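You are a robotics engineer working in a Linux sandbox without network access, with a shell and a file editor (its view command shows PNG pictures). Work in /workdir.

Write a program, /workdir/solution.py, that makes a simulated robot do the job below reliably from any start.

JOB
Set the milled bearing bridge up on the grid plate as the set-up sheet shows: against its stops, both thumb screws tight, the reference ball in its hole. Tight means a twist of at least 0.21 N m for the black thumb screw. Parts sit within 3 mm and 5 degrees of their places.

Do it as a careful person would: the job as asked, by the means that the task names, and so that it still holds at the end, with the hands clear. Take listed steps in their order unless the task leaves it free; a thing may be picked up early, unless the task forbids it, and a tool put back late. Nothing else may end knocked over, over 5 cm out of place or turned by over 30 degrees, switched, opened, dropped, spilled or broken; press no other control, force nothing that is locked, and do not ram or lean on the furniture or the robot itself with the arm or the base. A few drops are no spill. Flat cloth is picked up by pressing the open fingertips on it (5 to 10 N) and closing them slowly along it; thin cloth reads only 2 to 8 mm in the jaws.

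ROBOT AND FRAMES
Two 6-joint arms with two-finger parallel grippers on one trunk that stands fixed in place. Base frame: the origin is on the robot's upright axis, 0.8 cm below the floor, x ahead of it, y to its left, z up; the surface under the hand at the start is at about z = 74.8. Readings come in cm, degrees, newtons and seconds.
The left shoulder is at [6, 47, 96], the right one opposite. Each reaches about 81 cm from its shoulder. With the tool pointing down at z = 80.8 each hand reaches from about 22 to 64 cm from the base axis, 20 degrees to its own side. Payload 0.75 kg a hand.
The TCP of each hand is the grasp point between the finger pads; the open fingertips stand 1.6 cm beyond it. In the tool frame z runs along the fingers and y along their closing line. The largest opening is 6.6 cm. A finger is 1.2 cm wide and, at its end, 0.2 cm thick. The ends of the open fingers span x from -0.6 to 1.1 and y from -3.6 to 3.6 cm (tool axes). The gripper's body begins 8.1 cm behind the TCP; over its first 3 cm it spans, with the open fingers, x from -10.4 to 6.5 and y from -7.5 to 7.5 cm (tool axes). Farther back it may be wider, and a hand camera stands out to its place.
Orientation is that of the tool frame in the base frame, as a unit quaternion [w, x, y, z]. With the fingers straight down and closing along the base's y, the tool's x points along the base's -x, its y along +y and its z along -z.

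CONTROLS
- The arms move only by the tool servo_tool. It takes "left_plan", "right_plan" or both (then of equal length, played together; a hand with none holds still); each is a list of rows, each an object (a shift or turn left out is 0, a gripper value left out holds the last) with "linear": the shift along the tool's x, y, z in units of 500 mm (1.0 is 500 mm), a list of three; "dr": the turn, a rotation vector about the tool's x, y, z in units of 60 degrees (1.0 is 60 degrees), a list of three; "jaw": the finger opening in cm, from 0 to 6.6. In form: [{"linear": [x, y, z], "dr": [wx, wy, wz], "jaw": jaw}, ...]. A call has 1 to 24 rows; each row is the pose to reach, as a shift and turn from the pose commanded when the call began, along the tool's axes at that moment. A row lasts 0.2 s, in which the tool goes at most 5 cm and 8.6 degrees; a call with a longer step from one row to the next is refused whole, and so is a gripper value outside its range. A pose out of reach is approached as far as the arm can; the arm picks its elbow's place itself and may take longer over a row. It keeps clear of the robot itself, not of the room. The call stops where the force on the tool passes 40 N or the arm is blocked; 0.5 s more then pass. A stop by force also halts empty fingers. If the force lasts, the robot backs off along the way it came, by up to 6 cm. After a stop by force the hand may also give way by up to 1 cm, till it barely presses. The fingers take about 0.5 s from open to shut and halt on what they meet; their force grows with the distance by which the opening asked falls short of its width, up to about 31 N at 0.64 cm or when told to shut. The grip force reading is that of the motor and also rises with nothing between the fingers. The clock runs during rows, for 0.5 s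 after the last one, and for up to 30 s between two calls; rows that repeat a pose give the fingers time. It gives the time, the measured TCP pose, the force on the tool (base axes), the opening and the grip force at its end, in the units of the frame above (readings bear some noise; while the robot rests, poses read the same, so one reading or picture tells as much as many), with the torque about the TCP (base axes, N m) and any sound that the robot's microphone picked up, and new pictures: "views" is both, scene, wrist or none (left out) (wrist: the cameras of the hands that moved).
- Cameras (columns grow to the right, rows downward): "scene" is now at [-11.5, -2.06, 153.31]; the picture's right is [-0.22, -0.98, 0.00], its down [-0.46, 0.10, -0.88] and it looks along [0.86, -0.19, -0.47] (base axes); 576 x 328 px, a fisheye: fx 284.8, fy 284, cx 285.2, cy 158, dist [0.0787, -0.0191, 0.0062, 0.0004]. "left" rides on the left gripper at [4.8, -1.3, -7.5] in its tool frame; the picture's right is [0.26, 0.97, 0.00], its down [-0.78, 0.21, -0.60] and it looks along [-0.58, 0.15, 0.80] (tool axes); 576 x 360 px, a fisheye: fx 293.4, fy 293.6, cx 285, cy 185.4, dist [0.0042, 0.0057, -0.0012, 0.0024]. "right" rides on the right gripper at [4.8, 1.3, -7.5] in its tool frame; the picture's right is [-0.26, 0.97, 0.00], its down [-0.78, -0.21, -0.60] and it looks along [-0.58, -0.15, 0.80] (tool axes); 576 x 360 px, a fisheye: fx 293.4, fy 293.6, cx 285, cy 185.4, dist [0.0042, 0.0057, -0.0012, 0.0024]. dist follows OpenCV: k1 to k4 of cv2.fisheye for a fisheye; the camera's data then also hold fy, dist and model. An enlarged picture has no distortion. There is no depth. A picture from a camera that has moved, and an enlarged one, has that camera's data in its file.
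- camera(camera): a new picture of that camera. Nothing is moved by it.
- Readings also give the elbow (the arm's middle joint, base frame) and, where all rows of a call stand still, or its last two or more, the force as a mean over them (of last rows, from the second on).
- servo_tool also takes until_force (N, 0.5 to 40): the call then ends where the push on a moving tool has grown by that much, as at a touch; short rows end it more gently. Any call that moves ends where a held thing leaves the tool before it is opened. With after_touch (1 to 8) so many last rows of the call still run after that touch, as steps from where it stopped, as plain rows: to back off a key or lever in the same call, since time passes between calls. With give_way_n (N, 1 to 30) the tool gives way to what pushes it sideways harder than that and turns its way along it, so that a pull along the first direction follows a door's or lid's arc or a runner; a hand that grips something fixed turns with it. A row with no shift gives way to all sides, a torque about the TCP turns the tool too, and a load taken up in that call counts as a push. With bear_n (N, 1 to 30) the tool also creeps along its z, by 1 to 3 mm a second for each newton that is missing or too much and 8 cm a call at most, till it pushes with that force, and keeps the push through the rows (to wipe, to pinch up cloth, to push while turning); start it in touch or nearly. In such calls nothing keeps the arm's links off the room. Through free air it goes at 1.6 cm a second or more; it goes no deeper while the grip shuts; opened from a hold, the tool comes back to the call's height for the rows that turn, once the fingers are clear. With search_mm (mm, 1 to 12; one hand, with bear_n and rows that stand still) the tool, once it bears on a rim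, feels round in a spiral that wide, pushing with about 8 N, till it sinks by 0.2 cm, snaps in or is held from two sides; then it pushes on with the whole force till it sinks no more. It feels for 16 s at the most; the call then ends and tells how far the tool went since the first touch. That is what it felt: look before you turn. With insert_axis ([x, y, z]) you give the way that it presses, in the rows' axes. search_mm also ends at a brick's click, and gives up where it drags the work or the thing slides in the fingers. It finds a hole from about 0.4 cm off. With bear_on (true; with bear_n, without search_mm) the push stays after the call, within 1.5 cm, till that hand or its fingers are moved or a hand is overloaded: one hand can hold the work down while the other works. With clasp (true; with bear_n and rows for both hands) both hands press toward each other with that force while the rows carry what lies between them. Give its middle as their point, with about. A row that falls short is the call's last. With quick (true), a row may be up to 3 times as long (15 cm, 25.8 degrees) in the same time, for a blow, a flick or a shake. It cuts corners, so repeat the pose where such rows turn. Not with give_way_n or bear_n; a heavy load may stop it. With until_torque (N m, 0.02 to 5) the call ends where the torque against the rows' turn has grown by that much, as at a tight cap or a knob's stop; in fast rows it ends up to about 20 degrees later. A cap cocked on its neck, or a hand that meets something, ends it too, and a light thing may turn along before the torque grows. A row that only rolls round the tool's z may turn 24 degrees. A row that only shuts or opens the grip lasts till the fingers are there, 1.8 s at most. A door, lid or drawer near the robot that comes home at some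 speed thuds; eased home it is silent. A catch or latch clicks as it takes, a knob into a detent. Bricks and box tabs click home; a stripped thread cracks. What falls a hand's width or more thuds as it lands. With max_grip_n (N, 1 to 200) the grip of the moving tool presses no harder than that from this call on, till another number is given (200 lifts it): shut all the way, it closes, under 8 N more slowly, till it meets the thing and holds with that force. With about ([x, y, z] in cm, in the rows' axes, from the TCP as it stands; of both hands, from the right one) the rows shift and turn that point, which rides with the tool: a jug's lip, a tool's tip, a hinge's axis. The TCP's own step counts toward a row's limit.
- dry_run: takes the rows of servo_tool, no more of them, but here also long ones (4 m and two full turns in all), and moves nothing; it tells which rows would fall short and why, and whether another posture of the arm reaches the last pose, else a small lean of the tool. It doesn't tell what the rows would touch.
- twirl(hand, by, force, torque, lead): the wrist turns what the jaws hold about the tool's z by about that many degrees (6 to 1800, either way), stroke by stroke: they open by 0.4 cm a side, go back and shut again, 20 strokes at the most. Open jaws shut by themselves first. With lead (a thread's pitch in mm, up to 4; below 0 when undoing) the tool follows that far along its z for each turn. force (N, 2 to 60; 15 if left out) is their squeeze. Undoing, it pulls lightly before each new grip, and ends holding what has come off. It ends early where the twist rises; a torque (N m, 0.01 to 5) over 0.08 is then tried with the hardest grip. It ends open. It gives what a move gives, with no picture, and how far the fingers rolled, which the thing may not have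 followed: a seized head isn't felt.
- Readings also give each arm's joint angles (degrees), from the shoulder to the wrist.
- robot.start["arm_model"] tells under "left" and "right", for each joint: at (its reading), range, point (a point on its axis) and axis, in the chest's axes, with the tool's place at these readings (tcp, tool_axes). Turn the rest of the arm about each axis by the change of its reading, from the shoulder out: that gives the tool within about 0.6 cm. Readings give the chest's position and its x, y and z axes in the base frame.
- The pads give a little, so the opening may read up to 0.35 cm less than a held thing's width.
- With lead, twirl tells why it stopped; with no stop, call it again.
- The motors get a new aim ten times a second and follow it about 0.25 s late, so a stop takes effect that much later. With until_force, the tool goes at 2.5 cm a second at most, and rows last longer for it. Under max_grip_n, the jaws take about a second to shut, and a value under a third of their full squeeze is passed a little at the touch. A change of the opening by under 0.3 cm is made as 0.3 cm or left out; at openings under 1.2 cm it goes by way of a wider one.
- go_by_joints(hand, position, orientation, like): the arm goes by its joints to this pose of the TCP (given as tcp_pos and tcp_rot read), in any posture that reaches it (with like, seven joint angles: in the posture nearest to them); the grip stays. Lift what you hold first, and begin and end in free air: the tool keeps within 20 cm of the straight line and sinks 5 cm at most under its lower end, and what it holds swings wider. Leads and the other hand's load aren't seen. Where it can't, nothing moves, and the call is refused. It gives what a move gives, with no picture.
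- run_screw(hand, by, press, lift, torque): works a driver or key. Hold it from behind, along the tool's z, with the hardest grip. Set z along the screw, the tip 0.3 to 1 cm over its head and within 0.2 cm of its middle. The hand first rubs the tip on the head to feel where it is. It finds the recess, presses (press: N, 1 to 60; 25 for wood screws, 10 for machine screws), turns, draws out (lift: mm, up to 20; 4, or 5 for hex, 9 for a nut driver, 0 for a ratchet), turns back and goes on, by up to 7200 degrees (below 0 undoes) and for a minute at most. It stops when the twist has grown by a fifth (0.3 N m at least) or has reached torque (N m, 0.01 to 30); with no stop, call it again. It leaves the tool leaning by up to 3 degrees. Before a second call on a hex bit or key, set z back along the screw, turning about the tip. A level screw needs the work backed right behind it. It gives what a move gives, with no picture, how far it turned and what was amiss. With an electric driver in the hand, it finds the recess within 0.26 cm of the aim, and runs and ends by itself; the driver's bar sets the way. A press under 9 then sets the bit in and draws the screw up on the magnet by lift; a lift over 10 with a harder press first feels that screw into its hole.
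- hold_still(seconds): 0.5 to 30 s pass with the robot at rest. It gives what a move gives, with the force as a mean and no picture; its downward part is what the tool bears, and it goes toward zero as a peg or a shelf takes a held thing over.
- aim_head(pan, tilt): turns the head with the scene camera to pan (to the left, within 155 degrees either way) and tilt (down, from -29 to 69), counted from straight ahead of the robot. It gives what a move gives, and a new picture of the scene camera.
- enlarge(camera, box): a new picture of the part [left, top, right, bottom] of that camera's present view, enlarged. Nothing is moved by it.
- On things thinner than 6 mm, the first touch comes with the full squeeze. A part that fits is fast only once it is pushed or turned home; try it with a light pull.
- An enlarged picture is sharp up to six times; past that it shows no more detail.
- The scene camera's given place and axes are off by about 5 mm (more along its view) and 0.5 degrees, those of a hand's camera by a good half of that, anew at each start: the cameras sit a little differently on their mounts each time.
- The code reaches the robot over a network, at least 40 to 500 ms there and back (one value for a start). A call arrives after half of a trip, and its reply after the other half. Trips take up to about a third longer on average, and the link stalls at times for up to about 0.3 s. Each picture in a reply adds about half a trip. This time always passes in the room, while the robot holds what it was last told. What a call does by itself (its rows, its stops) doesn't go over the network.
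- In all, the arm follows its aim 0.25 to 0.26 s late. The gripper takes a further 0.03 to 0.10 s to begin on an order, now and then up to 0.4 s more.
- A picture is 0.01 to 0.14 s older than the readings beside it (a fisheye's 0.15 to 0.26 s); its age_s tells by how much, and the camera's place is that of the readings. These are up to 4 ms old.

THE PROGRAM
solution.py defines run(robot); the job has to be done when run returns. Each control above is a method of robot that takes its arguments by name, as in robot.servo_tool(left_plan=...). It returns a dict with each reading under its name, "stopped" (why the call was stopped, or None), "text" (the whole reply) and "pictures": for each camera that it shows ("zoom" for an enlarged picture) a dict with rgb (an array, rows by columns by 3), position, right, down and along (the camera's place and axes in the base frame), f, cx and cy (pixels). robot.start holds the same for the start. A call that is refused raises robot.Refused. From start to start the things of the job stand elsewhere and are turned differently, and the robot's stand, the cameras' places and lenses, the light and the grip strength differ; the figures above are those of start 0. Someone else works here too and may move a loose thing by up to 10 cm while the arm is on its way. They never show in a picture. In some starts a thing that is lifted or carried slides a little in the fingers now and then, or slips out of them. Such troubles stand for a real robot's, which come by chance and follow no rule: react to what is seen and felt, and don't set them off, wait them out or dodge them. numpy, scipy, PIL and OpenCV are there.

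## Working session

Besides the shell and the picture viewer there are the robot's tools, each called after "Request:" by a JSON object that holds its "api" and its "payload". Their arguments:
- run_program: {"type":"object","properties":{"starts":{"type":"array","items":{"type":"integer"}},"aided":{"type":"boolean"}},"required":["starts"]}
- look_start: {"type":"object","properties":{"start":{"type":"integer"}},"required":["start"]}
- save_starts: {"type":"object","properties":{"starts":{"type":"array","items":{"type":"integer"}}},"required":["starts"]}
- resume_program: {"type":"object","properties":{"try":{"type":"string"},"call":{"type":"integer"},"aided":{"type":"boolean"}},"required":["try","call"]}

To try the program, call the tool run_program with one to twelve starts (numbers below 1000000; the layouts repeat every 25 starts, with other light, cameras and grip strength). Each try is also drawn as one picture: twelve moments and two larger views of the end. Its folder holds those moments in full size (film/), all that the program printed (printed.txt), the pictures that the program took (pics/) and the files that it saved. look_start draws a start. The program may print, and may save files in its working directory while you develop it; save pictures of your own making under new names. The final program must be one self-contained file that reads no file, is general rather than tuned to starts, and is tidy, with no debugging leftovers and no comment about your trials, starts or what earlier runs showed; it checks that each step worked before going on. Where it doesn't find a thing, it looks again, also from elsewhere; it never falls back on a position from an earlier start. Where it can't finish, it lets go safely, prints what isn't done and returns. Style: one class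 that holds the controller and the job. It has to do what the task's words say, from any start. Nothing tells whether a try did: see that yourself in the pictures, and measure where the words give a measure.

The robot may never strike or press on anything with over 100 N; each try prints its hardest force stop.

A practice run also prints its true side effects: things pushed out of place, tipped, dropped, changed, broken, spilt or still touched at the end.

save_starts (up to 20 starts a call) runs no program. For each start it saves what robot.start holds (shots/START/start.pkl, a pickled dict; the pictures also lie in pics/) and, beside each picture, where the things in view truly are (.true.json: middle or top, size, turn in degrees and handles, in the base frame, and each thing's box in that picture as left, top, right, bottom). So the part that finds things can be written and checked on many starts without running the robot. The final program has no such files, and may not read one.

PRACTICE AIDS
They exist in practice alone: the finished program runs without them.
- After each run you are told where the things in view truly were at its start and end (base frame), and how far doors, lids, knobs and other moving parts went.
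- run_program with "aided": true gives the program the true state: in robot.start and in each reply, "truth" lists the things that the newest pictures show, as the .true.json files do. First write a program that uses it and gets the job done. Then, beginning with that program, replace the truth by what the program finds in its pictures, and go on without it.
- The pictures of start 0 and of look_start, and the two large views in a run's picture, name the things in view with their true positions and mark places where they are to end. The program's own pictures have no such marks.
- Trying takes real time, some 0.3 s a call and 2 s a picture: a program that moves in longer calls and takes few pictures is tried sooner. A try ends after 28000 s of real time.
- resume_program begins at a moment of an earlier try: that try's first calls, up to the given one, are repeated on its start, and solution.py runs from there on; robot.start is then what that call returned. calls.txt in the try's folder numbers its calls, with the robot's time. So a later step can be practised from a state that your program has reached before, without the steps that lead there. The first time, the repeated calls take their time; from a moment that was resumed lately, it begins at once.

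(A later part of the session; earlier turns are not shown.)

```bash
cd /workdir && cat dev/src/70_job.py
```

```text
    # ------------------------------------------------------------ planning

    def rate(self, arm, part, tools, balls):
        """What each pose of the tool costs: more near a joint's limit or an obstacle, and infinity beyond.

        A wrist that is rolled farther than while the arm was learnt costs too, as the hand is then less true.
        """
        q = self.joints(arm, tools)
        ease = np.minimum(comfort(q), comfort(self.joints(arm, raised(tools, 5))))
        room, reached = np.zeros(ease.shape), ease > STRAIN
        balls = np.broadcast_to(balls, ease.shape + balls.shape[-2:])
        room[reached] = clearance(self.bodies(part) + self.fences, tools[reached], balls[reached])
        effort = np.where(ease > 0, (1 - ease / 14).clip(0), 7 - ease) + (np.abs(q[..., 5]) - 45).clip(0) / 80
        return np.where(room > 0.05, effort + (1.6 - 4 * room).clip(0), np.inf)

    def bench_places(self, part):
        spots = [spot for spot in np.array(list(product((-20, 0, 20), (-16,), (0,))))
                 if all(length((other.pose[:3, 3] - spot)[:2]) > 12 for other in self.parts
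                        if other.pose is not None and other is not part)]
        return [frame(spot) @ pose for spot in spots for pose in rests(part.kind, BENCH, 30)]

    def spare_holes(self, part):
        """Where a part can be plugged in for a while: in the plate's first row, or in an emptied hole of its rack."""
        if part.kind not in PLUGGED:
            return []
        poses = np.array([frame(hole + [0, 0, PLUGGED[part.kind]], rot("z", yaw)) for name, hole in HOLES.items()
                          if name[1] == "1" for yaw in range(0, 1 if part.kind in ROUND else 360, 15)]
                         + [other.home for other in self.parts if other.home is not None
                            and other.kind in RACKED and part.kind in RACKED])
        others = self.bodies(part)[len(self.fixed):]
        return list(poses[distance_to(others, at(poses, part.shape.skin)).min(1) > 0.4])

    def route(self, part):
        """The first leg of the easiest way to the part's goal, with the whole way's cost (infinite if there is none).

        Where no hand can take it there at once, it is set down on the way and taken again. A clamp may
        be left swung aside over the bridge, as its screw then pulls it into line.
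        """
        def rated(pose, arms, grips):
            tools = alike(part.kind, pose)[:, None] @ np.array([grip.pose for grip in grips])
            balls = np.array([grip.balls for grip in grips])
            return np.concatenate([self.rate(arm, part, tools, balls).min(0) for arm in arms])

        swings = [0, -15, 15, -25, 25, -35, 35] if part.kind == "clamp" else [0]
        carriers = [arm for arm in self.arms if arm.load is part]
        ways = self.hands(), part.grips
        first = (carriers, [grip_at(inverse(part.in_hand), carriers[0].gap, 0)]) if carriers else ways
        effort = np.array([3 + grip.cost for _, grip in product(*ways)])
        start = 0 if carriers else rated(part.pose, *ways) + effort
        stations, costs, legs = [], [], []
        for more, enough in ((lambda _: part.goal @ frame(R=rot("z", swings)), 8),
                             (self.spare_holes, 22), (self.bench_places, np.inf)):
            for pose in more(part):
                stations.append(pose)
                costs.append(rated(pose, *ways))
                legs.append(rated(pose, *first) if carriers else costs[-1])
            to_go = np.full(len(stations), np.inf)
            to_go[:len(swings)] = [5 + abs(swing) / 10 if swing else 0 for swing in swings]
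            for _ in range(3):
                to_go = np.minimum(to_go, (costs + effort + (costs + to_go[:, None]).min(0)).min(1))
            total = start + np.array(legs) + to_go[:, None]
            if total.min() < enough:
                break
        station, way = np.unravel_index(total.argmin(), total.shape)
        arm, grip = list(product(*first))[way]
        return Record(cost=total.min(), part=part, arm=arm, grip=grip, place=stations[station])

    def pinch(self, part):
        """Any arm and grip at all that can lift a part from where it has fallen; None if there are none."""
        turns = np.array([pointing(heading, tilt) @ rot("z", roll) for heading, tilt, roll
                          in product(range(0, 360, 15), (10, 28, 42, 54), range(-80, 81, 20))])
        choices = []
        for arm, piece, along, reach in product(self.hands(), part.shape.solids, (0, -0.4, 0.4), (0.25, 0.8)):
            size, widths = np.ptp(piece.corners, axis=0), np.ptp(turns[:, :, 1] @ at(part.pose, piece.corners).T, axis=1)
            point = piece.middle + along * size * (size == size.max())
            tools = frame(at(part.pose, point), turns) @ frame([0, 0, reach] - TIPS)
            for k in np.flatnonzero((widths < widths.min() + 0.5) & (comfort(self.joints(arm, tools)) > STRAIN)):
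                skew = widths[k] - widths.min()
                grip = grip_at(inverse(part.pose) @ tools[k], widths.min(), 2 * skew + 5 * abs(along) - reach, skew + 0.6)
                if clearance([part], tools[k], grip.balls) > 0.1:
                    choices.append((self.rate(arm, part, tools[[k]], grip.balls)[0] + grip.cost, arm, grip))
        cost, *choice = min(choices, key=lambda entry: entry[0], default=[np.inf])
        return choice if cost < np.inf else None

    def stance(self, arm, part, pose, grip, balls):
        """Of the part's poses that are alike, the one that the hand holds most easily with this grip."""
        poses = alike(part.kind, pose)
        tools = poses @ grip
        twist = np.abs(self.joints(arm, tools)[:, [3, 5]]).sum(1)
        return poses[np.argmin(np.minimum(self.rate(arm, part, tools, balls), 9) + twist / 300)]

    def stroke(self, part):
        """The arm and grip that turn a screw farthest at one go, and the headings that they pass, clockwise."""
        choices = []
        for arm, grip in product(self.hands(), [grip for grip in grips_for(part.kind) if grip.cost < 1.9]):
            headings = bearing(part.goal[:3, 3] - arm.root[:3, 3]) + np.arange(70, -71, -7)
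            cost = self.rate(arm, part, part.goal @ frame(R=rot("z", headings)) @ grip.pose, grip.balls)
            choices += [(cost[first:first + count].max() + grip.cost + 25 / count, arm, grip, headings[first:first + count])
                        for count in range(3, 12) for first in range(len(headings) - count + 1)]
        cost, *choice = min(choices, key=lambda entry: entry[0] + abs(entry[3].mean() - bearing(-entry[1].root[:3, 3])) / 500)
        if cost == np.inf:
            raise RuntimeError("no hand can turn the screw")
        return choice

    def haul(self, arm, pose, edge):
        """The tool's poses that drag the slab by a corner from under this edge to open bench; None if there are none.

        Where the fingertips only just get onto the corner, they draw it out a little, to get on better next time.
        """
        deck, balls = [body(DECK, arm.root @ frame(-arm.shoulder))], hand_balls(0)
        headings = bearing(edge[:3, 0]) + np.arange(-70, 71, 5)
        ways = rot("z", headings)[:, None, :, 0] * np.arange(2, 25, 2)[:, None]
        room = distance_to([self.fixed[0], *self.fixed[2:]], ways[:, :, None] + at(pose, SLAB.skin), 1.5).min(2)
        ends = pose[:3, 3] + ways
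        merit = (distance_to(deck, ends + 5 * UP, 7.5) + 4 * np.minimum.accumulate(room, 1)
                 - (length(ways) + length(ends)) / 15)
        way = ways.reshape(-1, 3)[merit.argmax()]
        corner = SLAB.corners[np.argmax(at(pose, SLAB.corners) @ (edge[:3, 0] + UP))]
        turns = np.array([pointing(heading, tilt) for heading in headings for tilt in range(-42, -19, 2)])
        for inset, share in [(1.4, 1), (1.1, 1)] + [(inset, 0.3) for inset in np.arange(1.4, 0.15, -0.1)]:
            points = at(pose, corner - inset * np.sign(corner) * [1, 1, 0]) + np.linspace(0, share * way, 9)
            tools = frame(points, turns[:, None]) @ frame(-HEEL)
            q = self.joints(arm, tools)
            aims = arm.root @ forward(q - trailing(weight_torques(q), 0))
            spare = np.min([comfort(q) / 20, clearance(self.bodies(None) + self.fences[:1], tools, balls) - 0.6,
                            clearance(deck, aims, balls) - 0.1, clearance(deck, tools, balls)], (0, 2))
            if spare.max() > 0:
                return Record(start=tools[spare.argmax(), 0], end=tools[spare.argmax(), -1], whole=share == 1)
        return None

    # ------------------------------------------------------------ handling the parts

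    def straddle(self, arm, part, grip):
        """Brings the open fingers down round a part, after a close look at it."""
        T, arm.wide = part.pose @ grip.pose, grip.opening
        above = max(at(part.pose, part.shape.corners)[:, 2].max() - at(T, grip.balls[:, :3])[:, 2].min(), 0)
        self.travel(arm, raised(T, above + 1.5), arm.wide)
        self.spot(arm, part, 0.35)
        T = part.pose @ grip.pose
        self.settle(arm, raised(T, above + 0.35), TIPS, 0.06 if arm.wide == OPEN else 0.25)
        self.sink(arm, T[2, 3], short=np.clip(above / 2, 0.3, 0.5))

    def take(self, arm, part, grip):
        """Grips the part and lifts it out. One that leans in its hole is set upright first, as it would jam."""
        arm.fix = np.eye(4)
        part.pose = self.stance(arm, part, part.pose, grip.pose, grip.balls)
        self.straddle(arm, part, grip)
        self.jaws(arm, 0)
        pose, part.pose, T = part.pose, None, self.tool(arm)
        if abs(arm.gap + 0.15 - grip.width) > 0.4:
            raise RuntimeError(f"the fingers closed to {arm.gap:.1f} cm on the {part.kind}")
        arm.load, part.in_hand = part, inverse(T) @ pose
        if 4 < lean(pose) < 33:
            foot = at(pose, -0.8 * UP)
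            T = nudge(np.r_[foot, lean(pose) * unit(np.cross(pose[:3, 2], UP))]) @ frame(-foot) @ T
        try:
            self.glide(arm, T, raised(T, 1.5 - part.shape.corners[:, 2].min()), pace=0.4)
        except RuntimeError:
            arm.load = None
            raise

    def release(self, arm, pose):
        """Opens the fingers and lifts them off the part, which stays at that pose."""
        part, arm.load = arm.load, None
        part.pose = pose
        self.jaws(arm, arm.wide)
        self.glide(arm, raised(self.tool(arm), 3.0))

    def carry(self, arm, part, place, offset):
        """Carries the held part to that offset from the place and measures how it sits in the fingers.

        Gives the tool's pose for the part at the place.
        """
        place = self.stance(arm, part, place, inverse(part.in_hand), hand_balls(arm.wide))
        T = frame(offset) @ place @ inverse(part.in_hand)
        behind = 4.5 * unit(T[:3, 2] * [1, 1, 0]) if part.kind == "screw" else np.zeros(3)
        self.travel(arm, frame(-behind) @ T)
        if arm.gap < 0.6:
            raise RuntimeError(f"the {part.kind} has left the fingers")
        self.check_grid(arm)
        self.spot_in_hand(arm, part)
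        T = place @ inverse(part.in_hand)
        if comfort(self.joints(arm, T)) < 2 * STRAIN or clearance(self.bodies(part), T, hand_balls(arm.gap)) < -0.2:
            raise RuntimeError(f"the {part.kind} has slid too far in the fingers")
        return T

    def enter(self, arm, T):
        """Dips the held part's tip into the hole whose rim it meets when the tool is at T."""
        tip, q = at(arm.load.in_hand, arm.load.shape.corners[:, 2].min() * UP), self.joints(arm, T)
        way = at(self.tool(arm, q + SHOULDER), tip) - at(self.tool(arm, q), tip)
        ahead, across = 0.16 * np.cross(T[:3, 1], UP), 0.16 * T[:3, 1]

        def depth():
            return at(T, tip)[2] - at(self.tool(arm), tip)[2]

        for aside in (0, -ahead, across, -across, ahead):
            self.settle(arm, frame(0.5 * way / way[2] - 0.1 * UP + aside) @ T, tip, 0.1, way=way)
            for wanted in (0.55, 0.85):
                self.dip(arm, (depth() - wanted) / way[2])
                if arm.wrench[2] > 4.5:
                    break
                if depth() >= 0.3:
                    return
        raise RuntimeError(f"the {arm.load.kind} did not enter its hole")

    def put(self, arm, part, place):
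        """Brings the held part to the place, sets it in and looks whether it is there."""
        final = np.allclose(place, part.goal)
        if final and part.kind == "bridge":
            T = self.carry(arm, part, place, [0.4, -0.4, 3.4])
            self.settle(arm, frame([0.4, -0.4, 2.35]) @ T, part.in_hand[:3, 3], 0.15)
            self.sink(arm, T[2, 3] + 0.5)
            self.lay_against_stops(arm, part)
        elif final and part.kind == "screw":
            place = raised(place, THREAD)
            self.lead_through(arm, self.carry(arm, part, place, 6.2 * UP), self.clamp_of(part))
        elif part.kind in PLUGGED and lean(place) < 1:
            depth = -part.shape.corners[:, 2].min() - PLUGGED[part.kind]
            T = self.carry(arm, part, place, (depth + 1.4) * UP)
            self.enter(arm, raised(T, depth))
            if part.kind not in RACKED:         # the others slide home by their own weight, where a push may jam them
                self.sink(arm, T[2, 3] - 0.1, 3)
        else:
            self.sink(arm, self.carry(arm, part, place, 1.8 * UP)[2, 3] - 0.1, 1)
        self.release(arm, place)
        self.spot(arm, part, 0.12)
        if final and part.kind == "bridge":
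            self.review(part)

    def lay_down(self, arm):
        """Lays the held part on the bench as it sits in the fingers. It has to be looked for afterwards."""
        part, balls = arm.load, hand_balls(arm.wide)
        tools = np.array([frame(place[:3, 3], pointing(heading, tilt)) for place in self.bench_places(part)[::4]
                          for heading in range(0, 360, 20) for tilt in range(-30, 51, 10)])
        tools[:, 2, 3] += BENCH - at(tools @ part.in_hand, part.shape.corners)[..., 2].min(1)
        T = tools[np.argmin(self.rate(arm, part, tools, balls) + at(tools @ part.in_hand, [part.shape.middle])[:, 0, 2])]
        self.travel(arm, raised(T, 2))
        self.sink(arm, T[2, 3], short=2)
        part.last = T @ part.in_hand
        self.release(arm, None)

    def drag(self, arm, start, end):
        """Presses the shut fingertips on the slab and draws them from start to end. Tells whether they stayed on it."""
        back = -unit(start[:3, 2] * [1, 1, 0])
        self.travel(arm, frame(3 * back + 7 * UP) @ start, 0)
        self.glide(arm, frame(2.5 * back + UP) @ start, raised(start, 0.1), pace=0.4)
        path = self.line(arm, start, end, pace=0.3)
        self.play(arm, [(aim, 0) for aim in self.aims(arm, path)[1:] + yielding(path, -13 * UP)])
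        stayed = self.tool(arm)[2, 3] > end[2, 3] - 0.35
        self.glide(arm, frame(back + 2 * UP) @ end)
        return stayed

    def uncover(self, part):
        """Drags the bridge from under the robot's deck if the fingertips can get at it. Tells whether it came out."""
        part.pose = None
        for arm, edge in [(arm, edge) for arm in self.hands() for edge in self.deck_edges(arm)]:
            arm.fix = np.eye(4)
            for _ in range(3):
                pose = self.peek(arm, edge)
                haul = pose is not None and self.haul(arm, pose, edge)
                if not haul:
                    break
                part.last = haul.end @ inverse(haul.start) @ pose
                if self.drag(arm, haul.start, haul.end) and haul.whole:
                    return True
                edge = edge @ frame([0, at(inverse(edge), haul.start[:3, 3])[1], 0])
        return False

    def lay_against_stops(self, arm, part):
        """Lays the held bridge on its supports so that it just leans on the pins, which a firm push would tilt."""
        goal = frame(0.7 * np.mean(self.drifts[-2:], 0)) @ part.goal if self.drifts else part.goal
        T = frame([-0.03, 0.04, 0]) @ goal @ inverse(part.in_hand)
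        for attempt in range(8):
            self.settle(arm, raised(T, 0.3), part.in_hand[:3, 3], 0.08, 0.5)
            self.sink(arm, T[2, 3], 2)
            if np.abs(stop_gaps(goal, self.tool(arm) @ part.in_hand) + 0.03).max() < 0.07 + 0.01 * attempt:
                return

    def clamp_of(self, screw):
        return min((part for part in self.parts if part.kind == "clamp"),
                   key=lambda part: length(part.goal[:3, 3] - screw.goal[:3, 3]))

    def lead_through(self, arm, T, clamp):
        """Leads the held screw through its clamp, and on to the tool's pose T at the start of the thread."""
        seen = self.look_at(arm, clamp, clamp.pose, [0.12, 0.12, 0.15, 1.5, 1.5, 3], pivot_of(clamp))
        clamp.pose = clamp.pose if seen is None else seen
        aside = at(clamp.pose, [3, 0, 4.2]) - at(clamp.goal, [3, 0, 4.2])
        self.enter(arm, frame(aside + 4.2 * UP) @ T)
        self.sink(arm, T[2, 3] + 2.9)
        self.glide(arm, raised(T, 2.2), raised(T, 1.5), pace=0.3)
        clamp.pose = clamp.goal
        self.sink(arm, T[2, 3] - 0.1, 2)

    def tighten(self, part):
        """Runs a thumb screw down till it withstands the twist, then pulls it up and tries it twice more.

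        Tells whether it took the thread at all.
        """
        arm, grip, headings = self.stroke(part)
        part.pose = frame(part.pose[:3, 3], rot("z", headings[0]))
        self.straddle(arm, part, grip)
        height, advance = part.pose[2, 3], PITCH * np.ptp(headings) / 360

        def arc(heading, jaw, push=0):
            swing = wrap(heading - bearing((self.tool(arm) @ inverse(grip.pose))[:3, 0]))
            turns = rot("z", np.linspace(heading - swing, heading, int(abs(swing) / 7.2) + 2)[1:])
            path = self.joints(arm, frame([*part.goal[:2, 3], height], turns) @ grip.pose)
            return [(aim, jaw) for aim in aims_along(arm.q, path)[1:] + yielding(path, -push * UP)]

        limits, felt = [TWIST, 2 * TWIST, 2 * TWIST] * 2 + [TWIST], [0]
        for count in range(int(1.6 * THREAD / advance) + len(limits)):
            self.play(arm, [(arm.aim, 0)])
            # The twist swells and ebbs while the pads slip over the knurl, so it is then read at every step.
            stepwise = limits[0] == TWIST and max(felt[-3:]) > TWIST / 2
            for heading in headings[1:] if stepwise else headings[-1:]:
                stopped = self.play(arm, arc(heading, 0, 2 * (count < 3)), until_torque=limits[0])
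                part.twists.append(arm.wrench[5])
                friction = min(np.median(part.twists[:15]), 0.12)
                felt.append(limits[0] if stopped else part.twists[-1] - friction)
                if felt[-1] >= TWIST:
                    break
            if stopped:
                self.jaws(arm, arm.wide)
                self.steady(arm)
            if felt[-1] >= TWIST or limits[0] > TWIST:
                limits.pop(0)
            if not limits:
                break
            height = max(height - advance, part.goal[2, 3])
            self.play(arm, [(arm.aim, arm.wide)] + arc(headings[0], arm.wide))
        arm.load = part
        self.release(arm, frame([*part.goal[:2, 3], height]))
        self.spot(arm, part, 0.12)
        proud = part.pose[2, 3] > part.goal[2, 3] + 0.3
        if proud != bool(limits):
            raise RuntimeError("the screw did not come tight on its clamp")
        return not proud

    def recover(self):
        """Brings the hands clear after a setback. What is still held stays in the fingers."""
        for arm in self.arms:
            if arm.load and arm.gap < 0.6:
                arm.load.last, arm.load = self.tool(arm), None
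            if not arm.parked:
                if not arm.load:
                    self.jaws(arm, arm.wide)
                self.rise(arm)
                self.steady(arm)

    # ------------------------------------------------------------ the job

    def in_place(self, part):
        off = inverse(part.goal) @ part.pose
        if part.kind == "bridge":
            slack = np.interp(len(self.drifts), (3, 10), (0.17, 0.27))
            return np.abs(stop_gaps(part.goal, part.pose) + 0.03).max() < slack and abs(off[2, 3]) < 0.25 and lean(off) < 2.5
        rise = THREAD + 0.3 if part.kind == "screw" else 0.3
        return (length(off[:2, 3]) < 0.4 and -0.4 < off[2, 3] < rise and lean(off) < 5
                and (part.kind in ROUND or abs(bearing(off[:3, 0])) < 42))

    def advance(self, spare):
        """Takes one of these like parts a leg nearer to their goal, one that has left its holder first.

        One that has no way there is laid on the open bench. Tells whether anything could be done.
        """
        held = [arm.load for arm in self.arms if arm.load]
        known = [part for part in spare if part.pose is not None]
        strays = [part for part in known if part.pose is not part.home]
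        for parts in [held] if held else [strays, known]:
            leg = min(map(self.route, parts), key=lambda leg: leg.cost, default=None)
            if leg and leg.cost < np.inf:
                leg.grip.cost += 0.7        # stays if the leg fails, so that another grip is tried next
                if not held:
                    self.take(leg.arm, leg.part, leg.grip)
                self.put(leg.arm, leg.part, leg.place)
                leg.grip.cost -= 0.7
                return True
        if held:
            self.lay_down(leg.arm)
            return True
        for part in strays:
            choice = self.pinch(part)
            if choice:
                self.take(choice[0], part, choice[1])
                self.lay_down(choice[0])
                return True
            part.last, part.pose = part.pose, None
        return spare[0].kind == "bridge" and self.uncover(spare[0])

    def step(self, kind, goal):
        """Does one step of the sheet, and goes on trying till a part of that kind is seen at the goal."""
        spare = [part for part in self.parts if part.kind == kind and not part.done]
        for part in spare:
            part.goal = goal
        dead_ends, problem = 0, f"the {kind} does not stay in its place"
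        for _ in range(16):
            try:
                missing = [part for part in spare if part.pose is None]
                if missing and not any(arm.load for arm in self.arms):
                    self.find(missing)
                for part in spare:
                    if part.pose is not None and self.in_place(part) and (kind != "screw" or self.tighten(part)):
                        part.done = True
                        return
                dead_ends += not self.advance(spare)
            except RuntimeError as trouble:
                problem = trouble
                self.recover()
            if dead_ends > 2:
                raise RuntimeError(f"no {kind} was found that a hand can bring to its place")
        raise RuntimeError(problem)

    def prepare(self):
        """Finds the plate and the parts, and learns the arms."""
        self.find_plate()
        for arm in self.arms:
            self.learn_arm(arm)
        if not self.hands():
            raise RuntimeError("neither hand's camera found the plate")
        self.find(self.parts)
        for part in self.parts:
            part.home = part.pose
        for kinds in (RACKED, ("clamp",), ("screw",)):
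            poses = [part.pose for part in self.parts if part.kind in kinds and part.pose is not None]
            self.fixed += [holder(kinds[0], poses)] if poses else []
        for part in self.parts:
            if part.kind == "bridge" and part.pose is None and self.uncover(part):
                self.find([part])

    def withdraw(self):
        """Lays down what is still held and takes both hands clear."""
        for arm in self.arms:
            if arm.load:
                self.lay_down(arm)
        for arm in self.arms:
            self.park(arm)

    def run(self):
        steps = list(SHEET)
        try:
            self.prepare()
            for kind, _, goal in SHEET:
                self.step(kind, goal)
                steps.pop(0)
        except RuntimeError as trouble:
            print(f"Stopped: {trouble}.")
        try:
            self.withdraw()
        except RuntimeError as trouble:
            print(f"The hands are not clear: {trouble}.")
        for kind, where, _ in steps:
            print(f"Not done: the {kind} at {where}.")
        if not steps:
            print("The bridge is set up as the sheet shows.")


def run(robot):
    SetUp(robot).run()
```

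```bash
cd /workdir && cat dev/src/50_control.py dev/src/60_see.py
```

```text
# ---------------------------------------------------------------- the controller and the job

class SetUp:
    """The controller and the job. A step that does not work raises RuntimeError and is tried again."""

    def __init__(self, robot):
        self.robot = robot
        self.arms = [Record(name=name, side=side, root=np.eye(4), offset=np.zeros(6), flex=np.zeros(6), fix=np.eye(4),
                            shoulder=np.add(robot.start["chest position"], robot.start["arm_model"][name]["point"][1]),
                            lens=picture(robot.start["pictures"][name]), views=[],
                            aim=None, jaw=OPEN, wide=OPEN, load=None, parked=False)
                     for name, side in (("left", 1), ("right", -1))]
        self.note(robot.start)
        for arm in self.arms:
            arm.mount = arm.told_mount = inverse(arm.told) @ arm.lens.given
        self.rest = FOLDED              # how an arm waits
        self.base = None                # the robot's base frame
        self.scene = None               # the head camera's view
        self.drifts = []                # how far the hand had the bridge wrong, each time that it laid it on
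        self.fixed = [body(PLATE), body(GROUND, frame([0, 0, BENCH]))]
        self.fences = [body(GROUND, frame([0, 8.5, BENCH], rot("x", 63)))]      # the sheets that stand behind the plate
        self.parts = [Record(kind=kind, shape=SHAPES[kind], grips=grips_for(kind), twists=[],
                             pose=None, home=None, last=None, in_hand=None, goal=None, done=False)
                      for kind, _, _ in SHEET]

    # ------------------------------------------------------------ readings

    def call(self, control, **arguments):
        try:
            reply = getattr(self.robot, control)(**arguments)
        except self.robot.Refused as refusal:
            raise RuntimeError(f"{control} was refused: {refusal}") from refusal
        self.note(reply)
        return reply

    def note(self, reply):
        for arm in self.arms:
            if f"{arm.name}_tcp_pos" in reply:
                w, *xyz = reply[f"{arm.name}_tcp_rot"]
                arm.told = frame(reply[f"{arm.name}_tcp_pos"], Rotation.from_quat([*xyz, w]).as_matrix())
                arm.q = backward(frame(-arm.shoulder) @ arm.told)
                arm.gap = reply[f"{arm.name}_finger_gap"]
                arm.wrench = np.r_[reply[f"{arm.name}_wrist_force"], reply[f"{arm.name}_ft_torque"]]

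    def tool(self, arm, q=None):
        """Where the tool truly is when the joints read q."""
        q = arm.q if q is None else q
        return arm.fix @ arm.root @ forward(q + arm.offset + arm.flex * weight_torques(q))

    def joints(self, arm, T):
        """What the joints read when the tool truly is at T."""
        q = backward(inverse(arm.fix @ arm.root) @ T) - arm.offset
        return q - arm.flex * weight_torques(q)

    # ------------------------------------------------------------ moving

    def jump(self, arm, q):
        """Sends the arm to the aim q by an absolute order, so that its aim is known afterwards."""
        T = frame(arm.shoulder) @ forward(q)
        like = np.insert(q * [-arm.side, 1, 1, -arm.side, 1, -arm.side], 2, 0)
        self.call("go_by_joints", hand=arm.name, position=T[:3, 3].tolist(), like=like.tolist(),
                  orientation=np.roll(Rotation.from_matrix(T[:3, :3]).as_quat(), 1).tolist())
        arm.aim = np.array(q, float)

    def steady(self, arm):
        """Makes the arm's aim known again after a stop."""
        self.jump(arm, arm.q - trailing(weight_torques(arm.q), 0))

    def play(self, arm, rows, **options):
        """Runs rows of joint aims and jaw openings. Tells whether the twist ended them."""
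        steps, last = [], arm.aim
        for aim, jaw in rows:
            aim = np.clip(aim, LOWEST_AIM, HIGHEST_AIM)
            step = inverse(forward(last)) @ forward(aim)
            count = int(max(length(step[:3, 3]) / 4.5, length(turn_vector(step[:3, :3])) / 7.5)) + 1
            steps += [(last + (aim - last) * (k + 1) / count, jaw) for k in range(count)]
            last = aim
        arm.parked = False
        for first in range(0, len(steps), 24):
            part = steps[first:first + 24]
            moves = inverse(forward(arm.aim)) @ forward(np.array([aim for aim, _ in part]))
            plan = [{"linear": (T[:3, 3] / 50).tolist(), "dr": (turn_vector(T[:3, :3]) / 60).tolist(), "jaw": float(jaw)}
                    for T, (_, jaw) in zip(moves, part)]
            reply = self.call("servo_tool", **{f"{arm.name}_plan": plan}, **options)
            arm.aim, arm.jaw = part[-1]
            if reply["stopped"]:
                for each in self.arms:
                    each.aim = each.q
                if "until_torque" not in options:
                    raise RuntimeError(f"the {arm.name} arm was stopped: {reply['stopped']}")
                return True
            if "out of reach" in reply["text"]:
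                self.steady(arm)
                return self.play(arm, steps[first + 24:], **options)
        return False

    def aims(self, arm, path):
        weight = BRIDGE_WEIGHT if arm.load and arm.load.kind == "bridge" else 0
        return list(aims_along(arm.q, path) + yielding(np.vstack([arm.q, path]), [0, 0, weight]))

    def drive(self, arm, path, jaw=None):
        self.play(arm, [(aim, arm.jaw if jaw is None else jaw) for aim in self.aims(arm, path)])

    def line(self, arm, *poses, pace=0.6):
        """Joint angles that lead the tool straight from each pose to the next, by about pace cm a row."""
        legs = [between(A, B, pace, 4 * pace) for A, B in zip(poses, poses[1:]) if not np.allclose(A, B)]
        return self.joints(arm, np.concatenate([*legs, poses[-1][None]]))

    def glide(self, arm, *poses, pace=0.6):
        self.drive(arm, self.line(arm, self.tool(arm), *poses, pace=pace))

    def jaws(self, arm, jaw, **options):
        self.play(arm, [(arm.aim, jaw)] * 2, **options)

    def bodies(self, without):
        return self.fixed + [part for part in self.parts if part.pose is not None and part is not without]

    def travel(self, arm, T, jaw=None):
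        """Goes up, across and down to T, no higher than it takes to clear everything."""
        for other in self.arms:
            if other is not arm:
                self.park(other)
        here, balls = self.tool(arm), hand_balls(max(arm.gap, jaw or 0))
        if arm.load:
            balls = np.vstack([balls, np.pad(at(arm.load.in_hand, arm.load.shape.skin), ((0, 0), (0, 1)))])
        for level in min(here[2, 3], T[2, 3]) + np.arange(0, 16, 1.5):
            A, B = (raised(X, max(level - X[2, 3], 0)) for X in (here, T))
            start, end = self.joints(arm, A), self.joints(arm, B)
            if clearance(self.bodies(None) + self.fences, self.tool(arm, np.linspace(start, end, 40)), balls).min() > 1.3:
                break
        self.drive(arm, np.vstack([self.line(arm, here, A, pace=1.2), sweep(start, end), self.line(arm, B, T, pace=1.2)]), jaw)

    def settle(self, arm, T, point, slack, height=0.7, way=UP):
        """Comes down to T; where that point of the tool ends beside the way through its place, it tries again."""
        aimed = T
        for attempt in range(6):
            self.glide(arm, raised(aimed, height), aimed, pace=0.5)
            miss = at(T, point) - at(self.tool(arm), point)
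            aside = miss - way * miss[2] / way[2]
            if max(abs(T[:3, 1] @ aside) / slack, length(aside) / max(slack, 0.12)) < 1 + attempt / 5:
                break
            aimed = frame(miss / (attempt + 1.7)) @ aimed

    def sink(self, arm, height, push=0.0, short=0.65):
        """Goes on straight down till the TCP is at that height, and presses for a moment with that force."""
        here = self.tool(arm)
        path = self.line(arm, here, raised(here, height - here[2, 3]), pace=0.35)
        aims = self.aims(arm, path)
        if push:
            aims[-1:-1] = [aims[-2] + yielding(path[-1], -push * part * UP) for part in (0.5, 1, 1, 1, 0.3)]
        self.play(arm, [(aim, arm.jaw) for aim in aims])
        if self.tool(arm)[2, 3] > height + short:
            raise RuntimeError(f"the {arm.name} hand did not get down")

    def dip(self, arm, angle):
        """Lowers the arm by the shoulder alone: joints that stick and slip in turn would make the tool waver."""
        path = arm.q + SHOULDER * angle * np.vstack([eased(4), 1])
        self.play(arm, [(np.where(SHOULDER, aim, arm.aim), arm.jaw) for aim in self.aims(arm, path)])

    def rise(self, arm):
        here = self.tool(arm)
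        if arm.views and here[2, 3] < 13:
            self.glide(arm, raised(here, 14 - here[2, 3]), pace=1.0)

    def park(self, arm):
        if not arm.parked:
            self.rise(arm)
            rest = self.rest * [arm.side, 1, 1, 1, 1, 1]
            for q in np.linspace(arm.q, rest, int(abs(rest[0] - arm.q[0]) / 80) + 2)[1:]:
                self.jump(arm, q)
            arm.parked, arm.fix = True, np.eye(4)

    # ------------------------------------------------------------ looking

    def snap(self, arm):
        shot = picture(self.call("camera", camera=arm.name)["pictures"][arm.name])
        shot.camera, shot.pose, shot.screens = arm.name, self.tool(arm) @ arm.mount, [fingers(arm.gap, self.tool(arm))]
        return shot

    def view(self, arm):
        """The hand camera's present view, without a new picture."""
        return Record(**dict(vars(arm.lens), camera=arm.name, given=arm.told @ arm.told_mount,
                             pose=self.tool(arm) @ arm.mount, screens=[fingers(arm.gap, self.tool(arm))]))

    def zoom(self, view, points, border=8):
        """An enlarged picture of the part of this view that shows the points."""
        spots = pixels(view, points)
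        size = np.array(view.rgb.shape[1::-1])
        side = int(np.clip(np.ptp(spots, axis=0).max() + 2 * border, 96, size[1]))
        corner = np.clip((spots.min(0) + spots.max(0) - side) / 2, 0, size - side).astype(int)
        reply = self.call("enlarge", camera=view.camera, box=[*corner.tolist(), *(corner + side).tolist()])
        shot = picture(reply["pictures"]["zoom"])
        shot.camera, shot.screens = view.camera, view.screens
        shot.pose = view.pose @ frame(R=view.given[:3, :3].T @ shot.given[:3, :3])
        return shot

    def turn_head(self, pan, tilt):
        shot = picture(self.call("aim_head", pan=float(pan), tilt=float(tilt))["pictures"]["scene"])
        shot.camera, shot.pose = "scene", shot.given
        return shot

    def find_plate(self):
        """Finds the grid plate with the head's camera, and a way for the arms to wait that leaves it in view."""
        for (tilt, rest), pan in product(((52, FOLDED), (48, SWUNG_BACK), (44, FOLDED)), (0, -45, 45, -80, 80)):
            if pan == 0:
                self.rest = rest
                for arm in self.arms:
                    arm.parked = False
                    self.park(arm)
            view = self.turn_head(pan, tilt)
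            guesses = plate_guesses(view, 76)
            for plate in [T for T in guesses if abs(bearing(T[:3, 3] - view.given[:3, 3]) - pan) < 27][:2]:
                view.pose = inverse(plate) @ view.given
                shot = self.zoom(view, GRID)
                match = search_grid(shot, np.zeros(3), [1.2, 1.8, 0.5], [0.3, 0.3, 3])
                if match and match.used.sum() >= 36:
                    view.pose = match.pose @ inverse(shot.pose) @ view.pose
                    plate = view.given @ inverse(view.pose)
                    self.scene, self.base = view, inverse(frame(plate[:3, 3], rot("z", bearing(plate[:3, 0]))))
                    self.fences.append(body(shape(box((-40, 18.5), (-61.5, 61.5), (76, 85))), self.base))  # the robot's deck
                    return
        raise RuntimeError("the grid plate was not found")

    def vantage(self, arm, point, swerve, tilt, roll, distance):
        """A pose of the tool from which the hand's camera sees the point, or None."""
        R = pointing(bearing(point - arm.root[:3, 3]) + swerve, tilt) @ rot("z", roll)
        T = frame(point - at(frame(R=R) @ arm.mount, [0, -0.12 * distance, distance]), R)
        T[2, 3] = max(T[2, 3], 11)
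        for _ in range(12):
            if comfort(self.joints(arm, T)) > 0 and clearance(self.fences, T, hand_balls(OPEN)) > 1:
                return T
            T[:2, 3] += 1.5 * unit(arm.root[:2, 3] - T[:2, 3])
        return None

    def calibrate(self, arm):
        """Fits the arm's stand, its joints' errors and its camera's seat to all its views of the grid."""
        q = np.array([view.q for view in arm.views])
        seen = inverse(np.array([view.pose for view in arm.views]))
        floor = np.diag([0.015] * 3 + [0.05] * 3) ** 2
        weights = inverse(np.linalg.cholesky(np.array([view.spread + floor for view in arm.views])))
        doubt = np.r_[0.8, 0.8, 0.8, 0.1, 0.1, 0.6, 1, 1, 1, 3, 3, 3, 0, 0.05, 0.05, 0.2, 0.2, 0, [0.3] * 6]

        def misfit(x):
            stand, arm.offset, arm.flex, seat = (x * doubt).reshape(4, 6)
            arm.root, arm.mount = nudge(stand) @ self.base @ frame(arm.shoulder), arm.told_mount @ nudge(seat)
            return np.r_[(weights @ six(seen @ self.tool(arm, q) @ arm.mount)[..., None]).ravel(), x]

        misfit(least_squares(misfit, np.zeros(24)).x)

    def learn_arm(self, arm):
        """Looks at the empty plate from several sides to learn where this hand truly goes."""
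        arm.root = self.base @ frame(arm.shoulder)
        if length(arm.root[:2, 3]) > 92:
            return
        for way in ((0, 10, 0, 24), (35, 12, 0, 25), (-35, 12, 0, 25), (0, 22, 0, 36),
                    (0, 15, 45, 24), (0, 15, -45, 24), (0, 30, 0, 15)):
            T = self.vantage(arm, np.zeros(3), *way)
            if T is None:
                continue
            self.travel(arm, T, OPEN)
            shot = self.snap(arm)
            doubt = 0.4 if arm.views else 1
            match = search_grid(shot, self.tool(arm)[:3, 3], [0.6 * doubt] * 3, [2.5 * doubt] * 3)
            if match and match.used.sum() >= 18:
                match.q = arm.q
                arm.views.append(match)
                self.calibrate(arm)

    def hands(self):
        return [arm for arm in self.arms if len(arm.views) >= 4]

    def check_grid(self, arm):
        """Corrects the hand's place by the holes that it sees from where it is, and gives that picture."""
        shot = self.snap(arm)
        match = match_grid(shot, *dark_spots(shot), shot.pose, (8, 4, 2))
        if match and match.used.sum() >= 6 and match.error < 0.6:
            doubt = np.diag([0.1] * 3 + [0.2] * 3) ** 2
            pose = shot.pose @ nudge(doubt @ inverse(doubt + 2 * match.spread) @ six(inverse(shot.pose) @ match.pose))
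            arm.fix, shot.pose = pose @ inverse(shot.pose) @ arm.fix, pose
        return shot

    def vacant(self, part, pose):
        """Whether no other part of the same kind is known to be at that pose."""
        return all(length(at(pose, part.shape.middle) - at(other.pose, part.shape.middle)) > 1.2 for other in self.parts
                   if other.kind == part.kind and other.pose is not None and other is not part)

    def look_at(self, arm, part, pose, doubt, pivot, sure=0.42):
        """The pose, near the expected one, in which the hand's camera shows the part; None if it does not."""
        shot = self.zoom(self.view(arm), at(pose, part.shape.skin), 8 + 40 * max(doubt[:3]))
        best = None
        for width in (1, 2.5, 1.5):
            fit = fit_body(body(part.shape, best.pose if width == 1.5 else pose), [shot], width * np.array(doubt),
                           self.bodies(part), pivot)
            if best is None or fit.merit > best.merit + 0.02:
                best = fit
            if best.merit > 0.68:
                break
        return best.pose if best.merit > sure and self.vacant(part, best.pose) else None

    def spot(self, arm, part, doubt):
        """Measures where a part rests."""
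        part.last = part.pose
        part.pose = self.look_at(arm, part, part.pose, [doubt, doubt, 0.15, 1.5, 1.5, 3], pivot_of(part))
        if part.pose is None:
            raise RuntimeError(f"the {part.kind} is not where it was expected")

    def spot_in_hand(self, arm, part):
        """Measures how a part sits in the fingers."""
        pose = self.look_at(arm, part, self.tool(arm) @ part.in_hand, [0.18, 0.08, 0.18, 1.5, 5, 1.5],
                            inverse(part.in_hand) @ frame(TIPS / 2))
        if pose is None:
            raise RuntimeError(f"the {part.kind} is not seen in the fingers")
        part.in_hand = inverse(self.tool(arm)) @ pose

    def hover(self, point, distance, tilts):
        """Brings the nearest hand that can see the point over it, and gives that arm; None if neither can."""
        for arm, tilt in product(sorted(self.hands(), key=lambda arm: length(arm.root[:3, 3] - point)), tilts):
            T = self.vantage(arm, point, 0, tilt, 0, distance)
            if T is not None:
                self.travel(arm, T, OPEN)
                return arm
        return None

    def overview(self, points):
        """An enlarged picture from the head's camera, with the arms out of its way."""
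        for arm in self.arms:
            self.park(arm)
        return self.zoom(self.scene, points)

    def survey(self, near):
        """Pictures of the bench, nearest to that place first: from the head's camera, then from the hands'."""
        def places(us, vs):
            return sorted((np.array([u, v, 0.0]) for u in us for v in vs), key=lambda place: length(place - near))

        for place in places((-27, 0, 27), (-8,)) + places((-36, -12, 12, 36), (-24,)) + places((-50, -14, 14, 50), (-2,)):
            yield self.overview([place])
        for place in [near * [1, 1, 0], *places((-30, -10, 10, 30), (-18, 2))]:
            arm = self.hover(place, 24, (-10, -30, -50))
            if arm:
                yield self.snap(arm)

    def candidates(self, shot, part, count):
        """Poses in which the picture shows a part like this one that is not known yet, the surest first.

        A part that has not been seen so far is looked for in its holder, a lost one in any pose.
        """
        kind, form, lost = part.kind, part.shape, part.last is not None
        heights = {(STORED[kind], STORED[kind])}
        if lost:
            heights |= {(part.goal[2, 3], 0), (PLUGGED.get(kind, 0), 0)}
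        stances = [(frame([0, 0, height], rot("z", yaw)), ground)
                   for height, ground in heights for yaw in range(0, 1 if kind in ROUND else 360, 10)]
        if lost:
            for ground in (BENCH, 0, 3.2):
                stances += [(pose, ground) for pose in rests(kind, ground, 10)]
                stances.append((frame((ground - form.corners[:, 2].min()) * UP), ground))
            stances += [(frame((PLUGGED.get(kind, 1) + 0.7) * UP, rot("z", yaw) @ rot("y", tilt) @ rot("z", -yaw)), 0)
                        for yaw in range(0, 360, 30) for tilt in (10, 22)]

        def wanted(places, ground):
            beside = distance_to([self.fixed[0], *self.fixed[2:]], places * [1, 1, 0] - [0, 0, 1.5])
            return (places[:, 1] < 8.5 + 6 * lost) & ((not lost) | (beside > -1 if ground == BENCH else beside < 1))

        def apart(A, B):
            return length(at(A, form.skin) - at(B, form.skin)).max()

        known = [other for other in self.parts if other.pose is not None]
        doubt = [0.3, 0.3, 0.3, 6, 6, 6] if lost else [0.25, 0.25, 0.05, 0, 0, 5]
        tried, fits = [], []
        for merit, pose, ground in sightings(form, stances, shot, wanted):
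            if merit < 0.5 or len(tried) > count + 3:
                break
            if all(apart(pose, other) > 2.5 for other in tried) and distance_to(known, at(pose, form.middle)) > 0.8:
                tried.append(pose)
                thing = body(form, pose)
                fits.append(fit_body(thing, [shot], doubt, [body(GROUND, frame([0, 0, ground])), *known], pivot_of(thing)))
        return [fit.pose for fit in sorted(fits, key=lambda fit: -fit.merit - 0.25 * fit.shown)
                if fit.merit > 0.57 and (lost or distance_to(self.fixed[:1], at(fit.pose, form.skin)).min() > -0.7)]

    def confirm(self, part, shot):
        """Looks again at a part that was sighted in this picture, and forgets it if it is not there.

        A lost part is measured from close by, and so is the bridge unless the head's camera has shown it.
        Any other part only needs a picture that does not cut it off.
        """
        middle = at(part.pose, part.shape.middle)
        if part.last is not None or part.kind == "bridge" and shot.camera != "scene":
            arm = self.hover(middle, 19, (15, 30, -15, -40))
            part.pose = arm and self.look_at(arm, part, part.pose, [0.3, 0.3, 0.8, 5, 5, 5],
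                                             pivot_of(part, shot.pose[:3, :3]), 0.5)
        elif shot.camera == "scene" and not inside(shot, pixels(shot, at(part.pose, part.shape.skin)), 20).all():
            part.pose = None
            poses = self.candidates(self.overview([middle]), part, 1)
            part.pose = next((pose for pose in poses if self.vacant(part, pose)), None)

    def find(self, parts):
        """Looks for these parts till all are found or there is nowhere left to look from."""
        for shot in self.survey(np.zeros(3) if parts[0].last is None else parts[0].last[:3, 3]):
            for kind in SHAPES:
                missing = [part for part in parts if part.kind == kind and part.pose is None]
                for pose in self.candidates(shot, missing[0], len(missing)) if missing else ():
                    if missing and self.vacant(missing[0], pose):
                        missing[0].pose = pose
                        self.confirm(missing[0], shot)
                        missing = [part for part in missing if part.pose is None]
            if all(part.pose is not None for part in parts):
                return
        for part in parts:
            if part.pose is None and part.last is None:
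                part.last = np.eye(4)

    def deck_edges(self, arm):
        """Frames on the bench under the edge of the robot's deck, x outward, where it juts over the work near this arm."""
        edges = arm.root @ frame(-arm.shoulder) @ np.array(
            [frame([x, arm.side * y, 75], rot("z", arm.side * yaw))
             for x, y, yaw in ((17.9, 53, 0), (17.9, 38, 0), (11, 60.6, 90), (-4, 60.6, 90))])
        return [frame([*edge[:2, 3], BENCH], rot("z", bearing(edge[:3, 0]))) for edge in edges if edge[1, 3] > -32]

    def peek(self, arm, edge):
        """Looks for the bridge under this edge of the deck. Gives its slab's pose or None."""
        T = edge @ frame([7, 0, 9.5], pointing(0, -35))
        if comfort(self.joints(arm, T)) < 0 or clearance(self.bodies(None) + self.fences, T, hand_balls(0)) < 1:
            return None
        self.travel(arm, T, 0)
        shot = self.zoom(self.view(arm), at(edge, [[2, -11, 0], [2, 11, 0]]))
        shot.screens.append(body(DECK, arm.root @ frame(-arm.shoulder)))
        return peeping(shot, edge, [self.fixed[0], *self.fixed[2:]])

    def review(self, part):
        """Measures the bridge on the plate again with the head's camera, and notes how far the hand had it wrong."""
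        fit = fit_body(part, [self.overview(GRID)], [0.15, 0.15, 0.03, 1, 1, 2], self.bodies(part), pivot_of(part))
        part.last, part.pose = part.pose, None
        if fit.merit > 0.4:
            part.pose = fit.pose
            self.drifts.append((at(part.last, part.shape.middle) - at(part.pose, part.shape.middle)) * [1, 1, 0])
```

```bash
cd /workdir && sed -n 425,445p runs/048_start219/calls.txt | cut -c1-330; grep -n '!!' runs/048_start219/trace.txt | cut -c1-200; cat dev/harness.py dev/e16.py
```

```text
425 1052.4 s servo_tool
426 1053.7 s servo_tool
427 1055.1 s servo_tool
428 1057.7 s servo_tool
429 1058.1 s enlarge
430 1061.0 s servo_tool
431 1063.1 s go_by_joints
432 1065.1 s go_by_joints
433 1070.8 s servo_tool
434 1073.7 s servo_tool
435 1074.0 s enlarge
436 1076.8 s servo_tool
437 1079.2 s servo_tool
438 1082.1 s servo_tool
439 1083.5 s servo_tool
440 1088.2 s servo_tool
441 1092.4 s servo_tool
442 1092.8 s camera
443 1093.3 s enlarge
444 1094.0 s enlarge
445 1098.4 s servo_tool
240:   !!#403 servo_tool stopped in row 4 (left hand): the torque grew by the amount asked; the []

# ================= development harness
import pickle, time, traceback, copy, builtins
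np.set_printoptions(suppress=True, linewidth=220, precision=2)
LINES=[]
def say(*a): LINES.append(' '.join(str(x) for x in a))
class Logged:
    def __init__(s, robot, n0=0): s.robot=robot; s.start=robot.start; s.Refused=robot.Refused; s.log=[]; s.n=n0; s.last=dict(robot.start); s.wait={}
    def __getattr__(s, name):
        def f(**kw):
            t=time.time(); s.n+=1; r=getattr(s.robot,name)(**kw); s.last.update(r); w=s.wait.setdefault(name,[0,0]); w[0]+=1; w[1]=round(w[1]+time.time()-t,1)
            s.log.append(dict(name=name,kw=kw,r={k:v for k,v in r.items() if k!='pictures'},n=s.n))
            extra=[l for l in r['text'].split('\n') if not l.startswith(('time_s','left_','right_','chest','head pan','left joints','right joints','stops so far'))]
            if (extra and name=='servo_tool') or r['stopped']: say('   !!#%d'%s.n,name,str(r['stopped'])[:70],[x for x in extra if not x.startswith('stop')])
            return r
        return f
KEEP=[]
def keep(tag,job,**kw):
    def small(v):
        if isinstance(v,(list,tuple)): return [small(x) for x in v]
        if hasattr(v,'rgb'):
            v=copy.copy(v); v.rgb=cv2.imencode('.jpg',v.rgb.astype(np.uint8),[1,97])[1]; v.__dict__.pop('cache',None); return v
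        if hasattr(v,'pose') and hasattr(v,'shape'): return body(v.shape,v.pose.copy())
        return copy.deepcopy(v)
    KEEP.append(dict(tag=tag,n=job.robot.n,**{k:small(v) for k,v in kw.items()}))
def checkpoint(job,name):
    d={k:v for k,v in job.__dict__.items() if k!='robot'}
    pickle.dump((job.robot.n,d),open('cp_%s.pkl'%name,'wb')); say('CHECKPOINT',name,'call',job.robot.n,'t',job.robot.last['time_s'])
def restore(robot,path):
    n,d=pickle.load(open(path,'rb')); job=object.__new__(Dev); job.__dict__.update(d); job.robot=Logged(robot,n); job.note(robot.start); JOB.append(job)
    for p in job.parts: p.shape,p.grips=SHAPES[p.kind],grips_for(p.kind)
    return job
def dump(job):
    say(job.robot.wait,'cpu %.0f'%time.process_time())
    pickle.dump(dict(log=job.robot.log,keep=KEEP,state={k:v for k,v in job.__dict__.items() if k!='robot'}),open('log.pkl','wb')); open('trace.txt','w').write('\n'.join(LINES)+'\n')
JOB=[]; TAG=['']
_fit_body=fit_body
def fit_body(thing,shots,doubt,screens=(),pivot=None):
    f=_fit_body(thing,shots,doubt,screens,pivot)
    if TAG[0]:
        kind=[k for k in SHAPES if SHAPES[k] is thing.shape][0]; m=thing.shape.middle
        say('   fit[%d]'%len(KEEP),TAG[0],kind,'pose',f.pose[:3,3],'d',at(f.pose,m)-at(thing.pose,m),turn_vector(f.pose[:3,:3]@thing.pose[:3,:3].T).round(1),'merit %.2f'%f.merit)
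        keep(TAG[0],JOB[0],shots=shots,kind=kind,prior=thing.pose,pose=f.pose,doubt=doubt,screens=list(screens),pivot=pivot,merit=f.merit)
    return f
class Dev(SetUp):
    def st(s,arm,*a): say('  #%d'%s.robot.n,*a,'gap',arm.gap,'F',(s.base[:3,:3]@arm.wrench[:3]).round(0))
    def spot(s,arm,part,*a): TAG[0]='spot'; super().spot(arm,part,*a)
    def spot_in_hand(s,arm,part): TAG[0]='hand'; super().spot_in_hand(arm,part)
    def candidates(s,shot,part,count):
        TAG[0]='find' if part.last is not None else ''; t=time.process_time(); got=super().candidates(shot,part,count)
        if got: say('  #%d found'%s.robot.n,shot.camera,part.kind,'%.0fs'%(time.process_time()-t),*[six(g).round(1) for g in got])
        return got
    def confirm(s,part,shot): TAG[0]='confirm'; super().confirm(part,shot)
    def review(s,p):
        TAG[0]='review'; say('   gaps hand',stop_gaps(p.goal,p.pose)); super().review(p)
    def lay_down(s,arm): say('#%d LAY DOWN'%s.robot.n); super().lay_down(arm)
    def check_grid(s,arm):
        T=s.tool(arm); shot=super().check_grid(arm); m=match_grid(shot,*dark_spots(shot),shot.pose,(4,2))
        say('   grid',m and (int(m.used.sum()),round(float(m.error),2)),'shift',s.tool(arm)[:3,3]-T[:3,3]); return shot
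    def dip(s,arm,angle):
        T=s.tool(arm); super().dip(arm,angle); s.st(arm,'dip %.2f'%angle,s.tool(arm)[:3,3]-T[:3,3],'tip',at(s.tool(arm)@arm.load.in_hand,arm.load.shape.corners[:,2].min()*UP))
    def settle(s,arm,T,point,*a,**kw):
        misses=[]; g=s.glide
        def glide(*b,**k): g(*b,**k); m=at(T,point)-at(s.tool(arm),point); y=unit(T[:2,1]); misses.append(np.array([y@m[:2],y[1]*m[0]-y[0]*m[1],m[2]]))
        s.glide=glide
        try: super().settle(arm,T,point,*a,**kw)
        finally: del s.glide; s.st(arm,'settle',*misses,'turn',turn_vector(T[:3,:3]@s.tool(arm)[:3,:3].T).round(1),'q',arm.q.round(0))
    def sink(s,arm,height,*a,**k):
        T=s.tool(arm)
        try: super().sink(arm,height,*a,**k)
        finally: s.st(arm,'sink',s.tool(arm)[:3,3]-[*T[:2,3],height])
    def jaws(s,arm,jaw,**k):
        T=s.tool(arm); super().jaws(arm,jaw,**k); s.st(arm,'jaws',round(jaw,1),s.tool(arm)[:3,3]-T[:3,3])
    def take(s,a,part,g):
        say('#%d TAKE'%s.robot.n,part.kind,a.name,'tilt %.0f width %.1f cost %.1f'%(np.degrees(np.arccos(-g.pose[2,2])),g.width,g.cost),six(part.pose).round(1)); super().take(a,part,g)
    def put(s,a,part,P): say('#%d PUT'%s.robot.n,part.kind,six(P).round(1)); super().put(a,part,P)
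    def lay_against_stops(s,a,part): super().lay_against_stops(a,part); say('   gaps held',stop_gaps(part.goal,s.tool(a)@part.in_hand))
    def in_place(s,part):
        r=super().in_place(part)
        if part.kind=='bridge' and part.pose[2,3]>0: say('   gaps seen',stop_gaps(part.goal,part.pose),r)
        return r
    def stroke(s,part): a,g,h=super().stroke(part); say('#%d TURN'%s.robot.n,a.name,h[[0,-1]],'tilt %.0f'%np.degrees(np.arccos(-g.pose[2,2]))); return a,g,h
    def play(s,arm,rows,**k):
        T=s.tool(arm); r=super().play(arm,rows,**k)
        if 'until_torque' in k:
            tr=[t for t in s.robot.last.get('truth',[]) if 'screw' in t['name']]; tr=sorted(tr,key=lambda t:length(t['centre']-arm.told[:3,3]))[:1]
            say('    #%d stroke'%s.robot.n,round(k['until_torque'],2),r,'turned %.0f'%turn_vector(s.tool(arm)[:3,:3]@T[:3,:3].T)[2],arm.wrench[3:],s.robot.last[arm.name+'_finger_force'],[(t['yaw'],t['centre'][2]) for t in tr])
        return r
    def recover(s): say('#%d TROUBLE'%s.robot.n,traceback.format_exc().split('\n')[-2]); super().recover()
def steps(job,first,last=12):
    try:
        if first<0: job.prepare(); say('plate',six(inverse(job.base)),[len(a.views) for a in job.arms]); checkpoint(job,'p')
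        for k in range(max(first,0),last):
            job.step(SHEET[k][0],SHEET[k][2]); checkpoint(job,k)
    except Exception: print(traceback.format_exc()[-900:])
    dump(job)
_peeping=peeping
def peeping(shot,edge,obstacles):
    t=time.process_time(); pose=_peeping(shot,edge,obstacles); job=JOB[0]; keep('peek',job,shots=[shot],pose=pose,edge=edge)
    say('#%d PEEK'%job.robot.n,'%.0fs'%(time.process_time()-t),None if pose is None else (six(pose)[[0,1,5]],at(inverse(edge)@pose,SLAB.corners)[:,0].max().round(1)),truth(job)); job.peeked=pose; return pose
def truth(job): return [(x['centre'],x['yaw']) for x in job.robot.last.get('truth',[]) if 'bridge' in x['name']]
_drag=SetUp.drag
def drag(s,arm,a,b):
    g=s.glide; D=frame(arm.shoulder)@inverse(arm.root); inset=lambda T:[6.83,2.87,1.2]-np.abs(at(inverse(s.peeked)@T,HEEL))
    say('  DRAG',at(D@a,HEEL),at(D@b,HEEL),'tilt %.0f'%(180-lean(a)),s.joints(arm,a).round(0),'inset',inset(a))
    def glide(*p,**k):
        if len(p)==2: s.st(arm,'end',s.tool(arm)[:3,3]-b[:3,3]); keep('end',s,shots=[s.snap(arm)]); say(truth(s))
        g(*p,**k)
        if len(p)==3: s.st(arm,'on',inset(s.tool(arm))); keep('on',s,shots=[s.snap(arm)])
    s.glide=glide
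    try: return _drag(s,arm,a,b)
    finally: del s.glide
Dev.drag=drag
def run(robot):
    job=Dev(Logged(robot)); JOB.append(job); steps(job,-1); job.withdraw()
```

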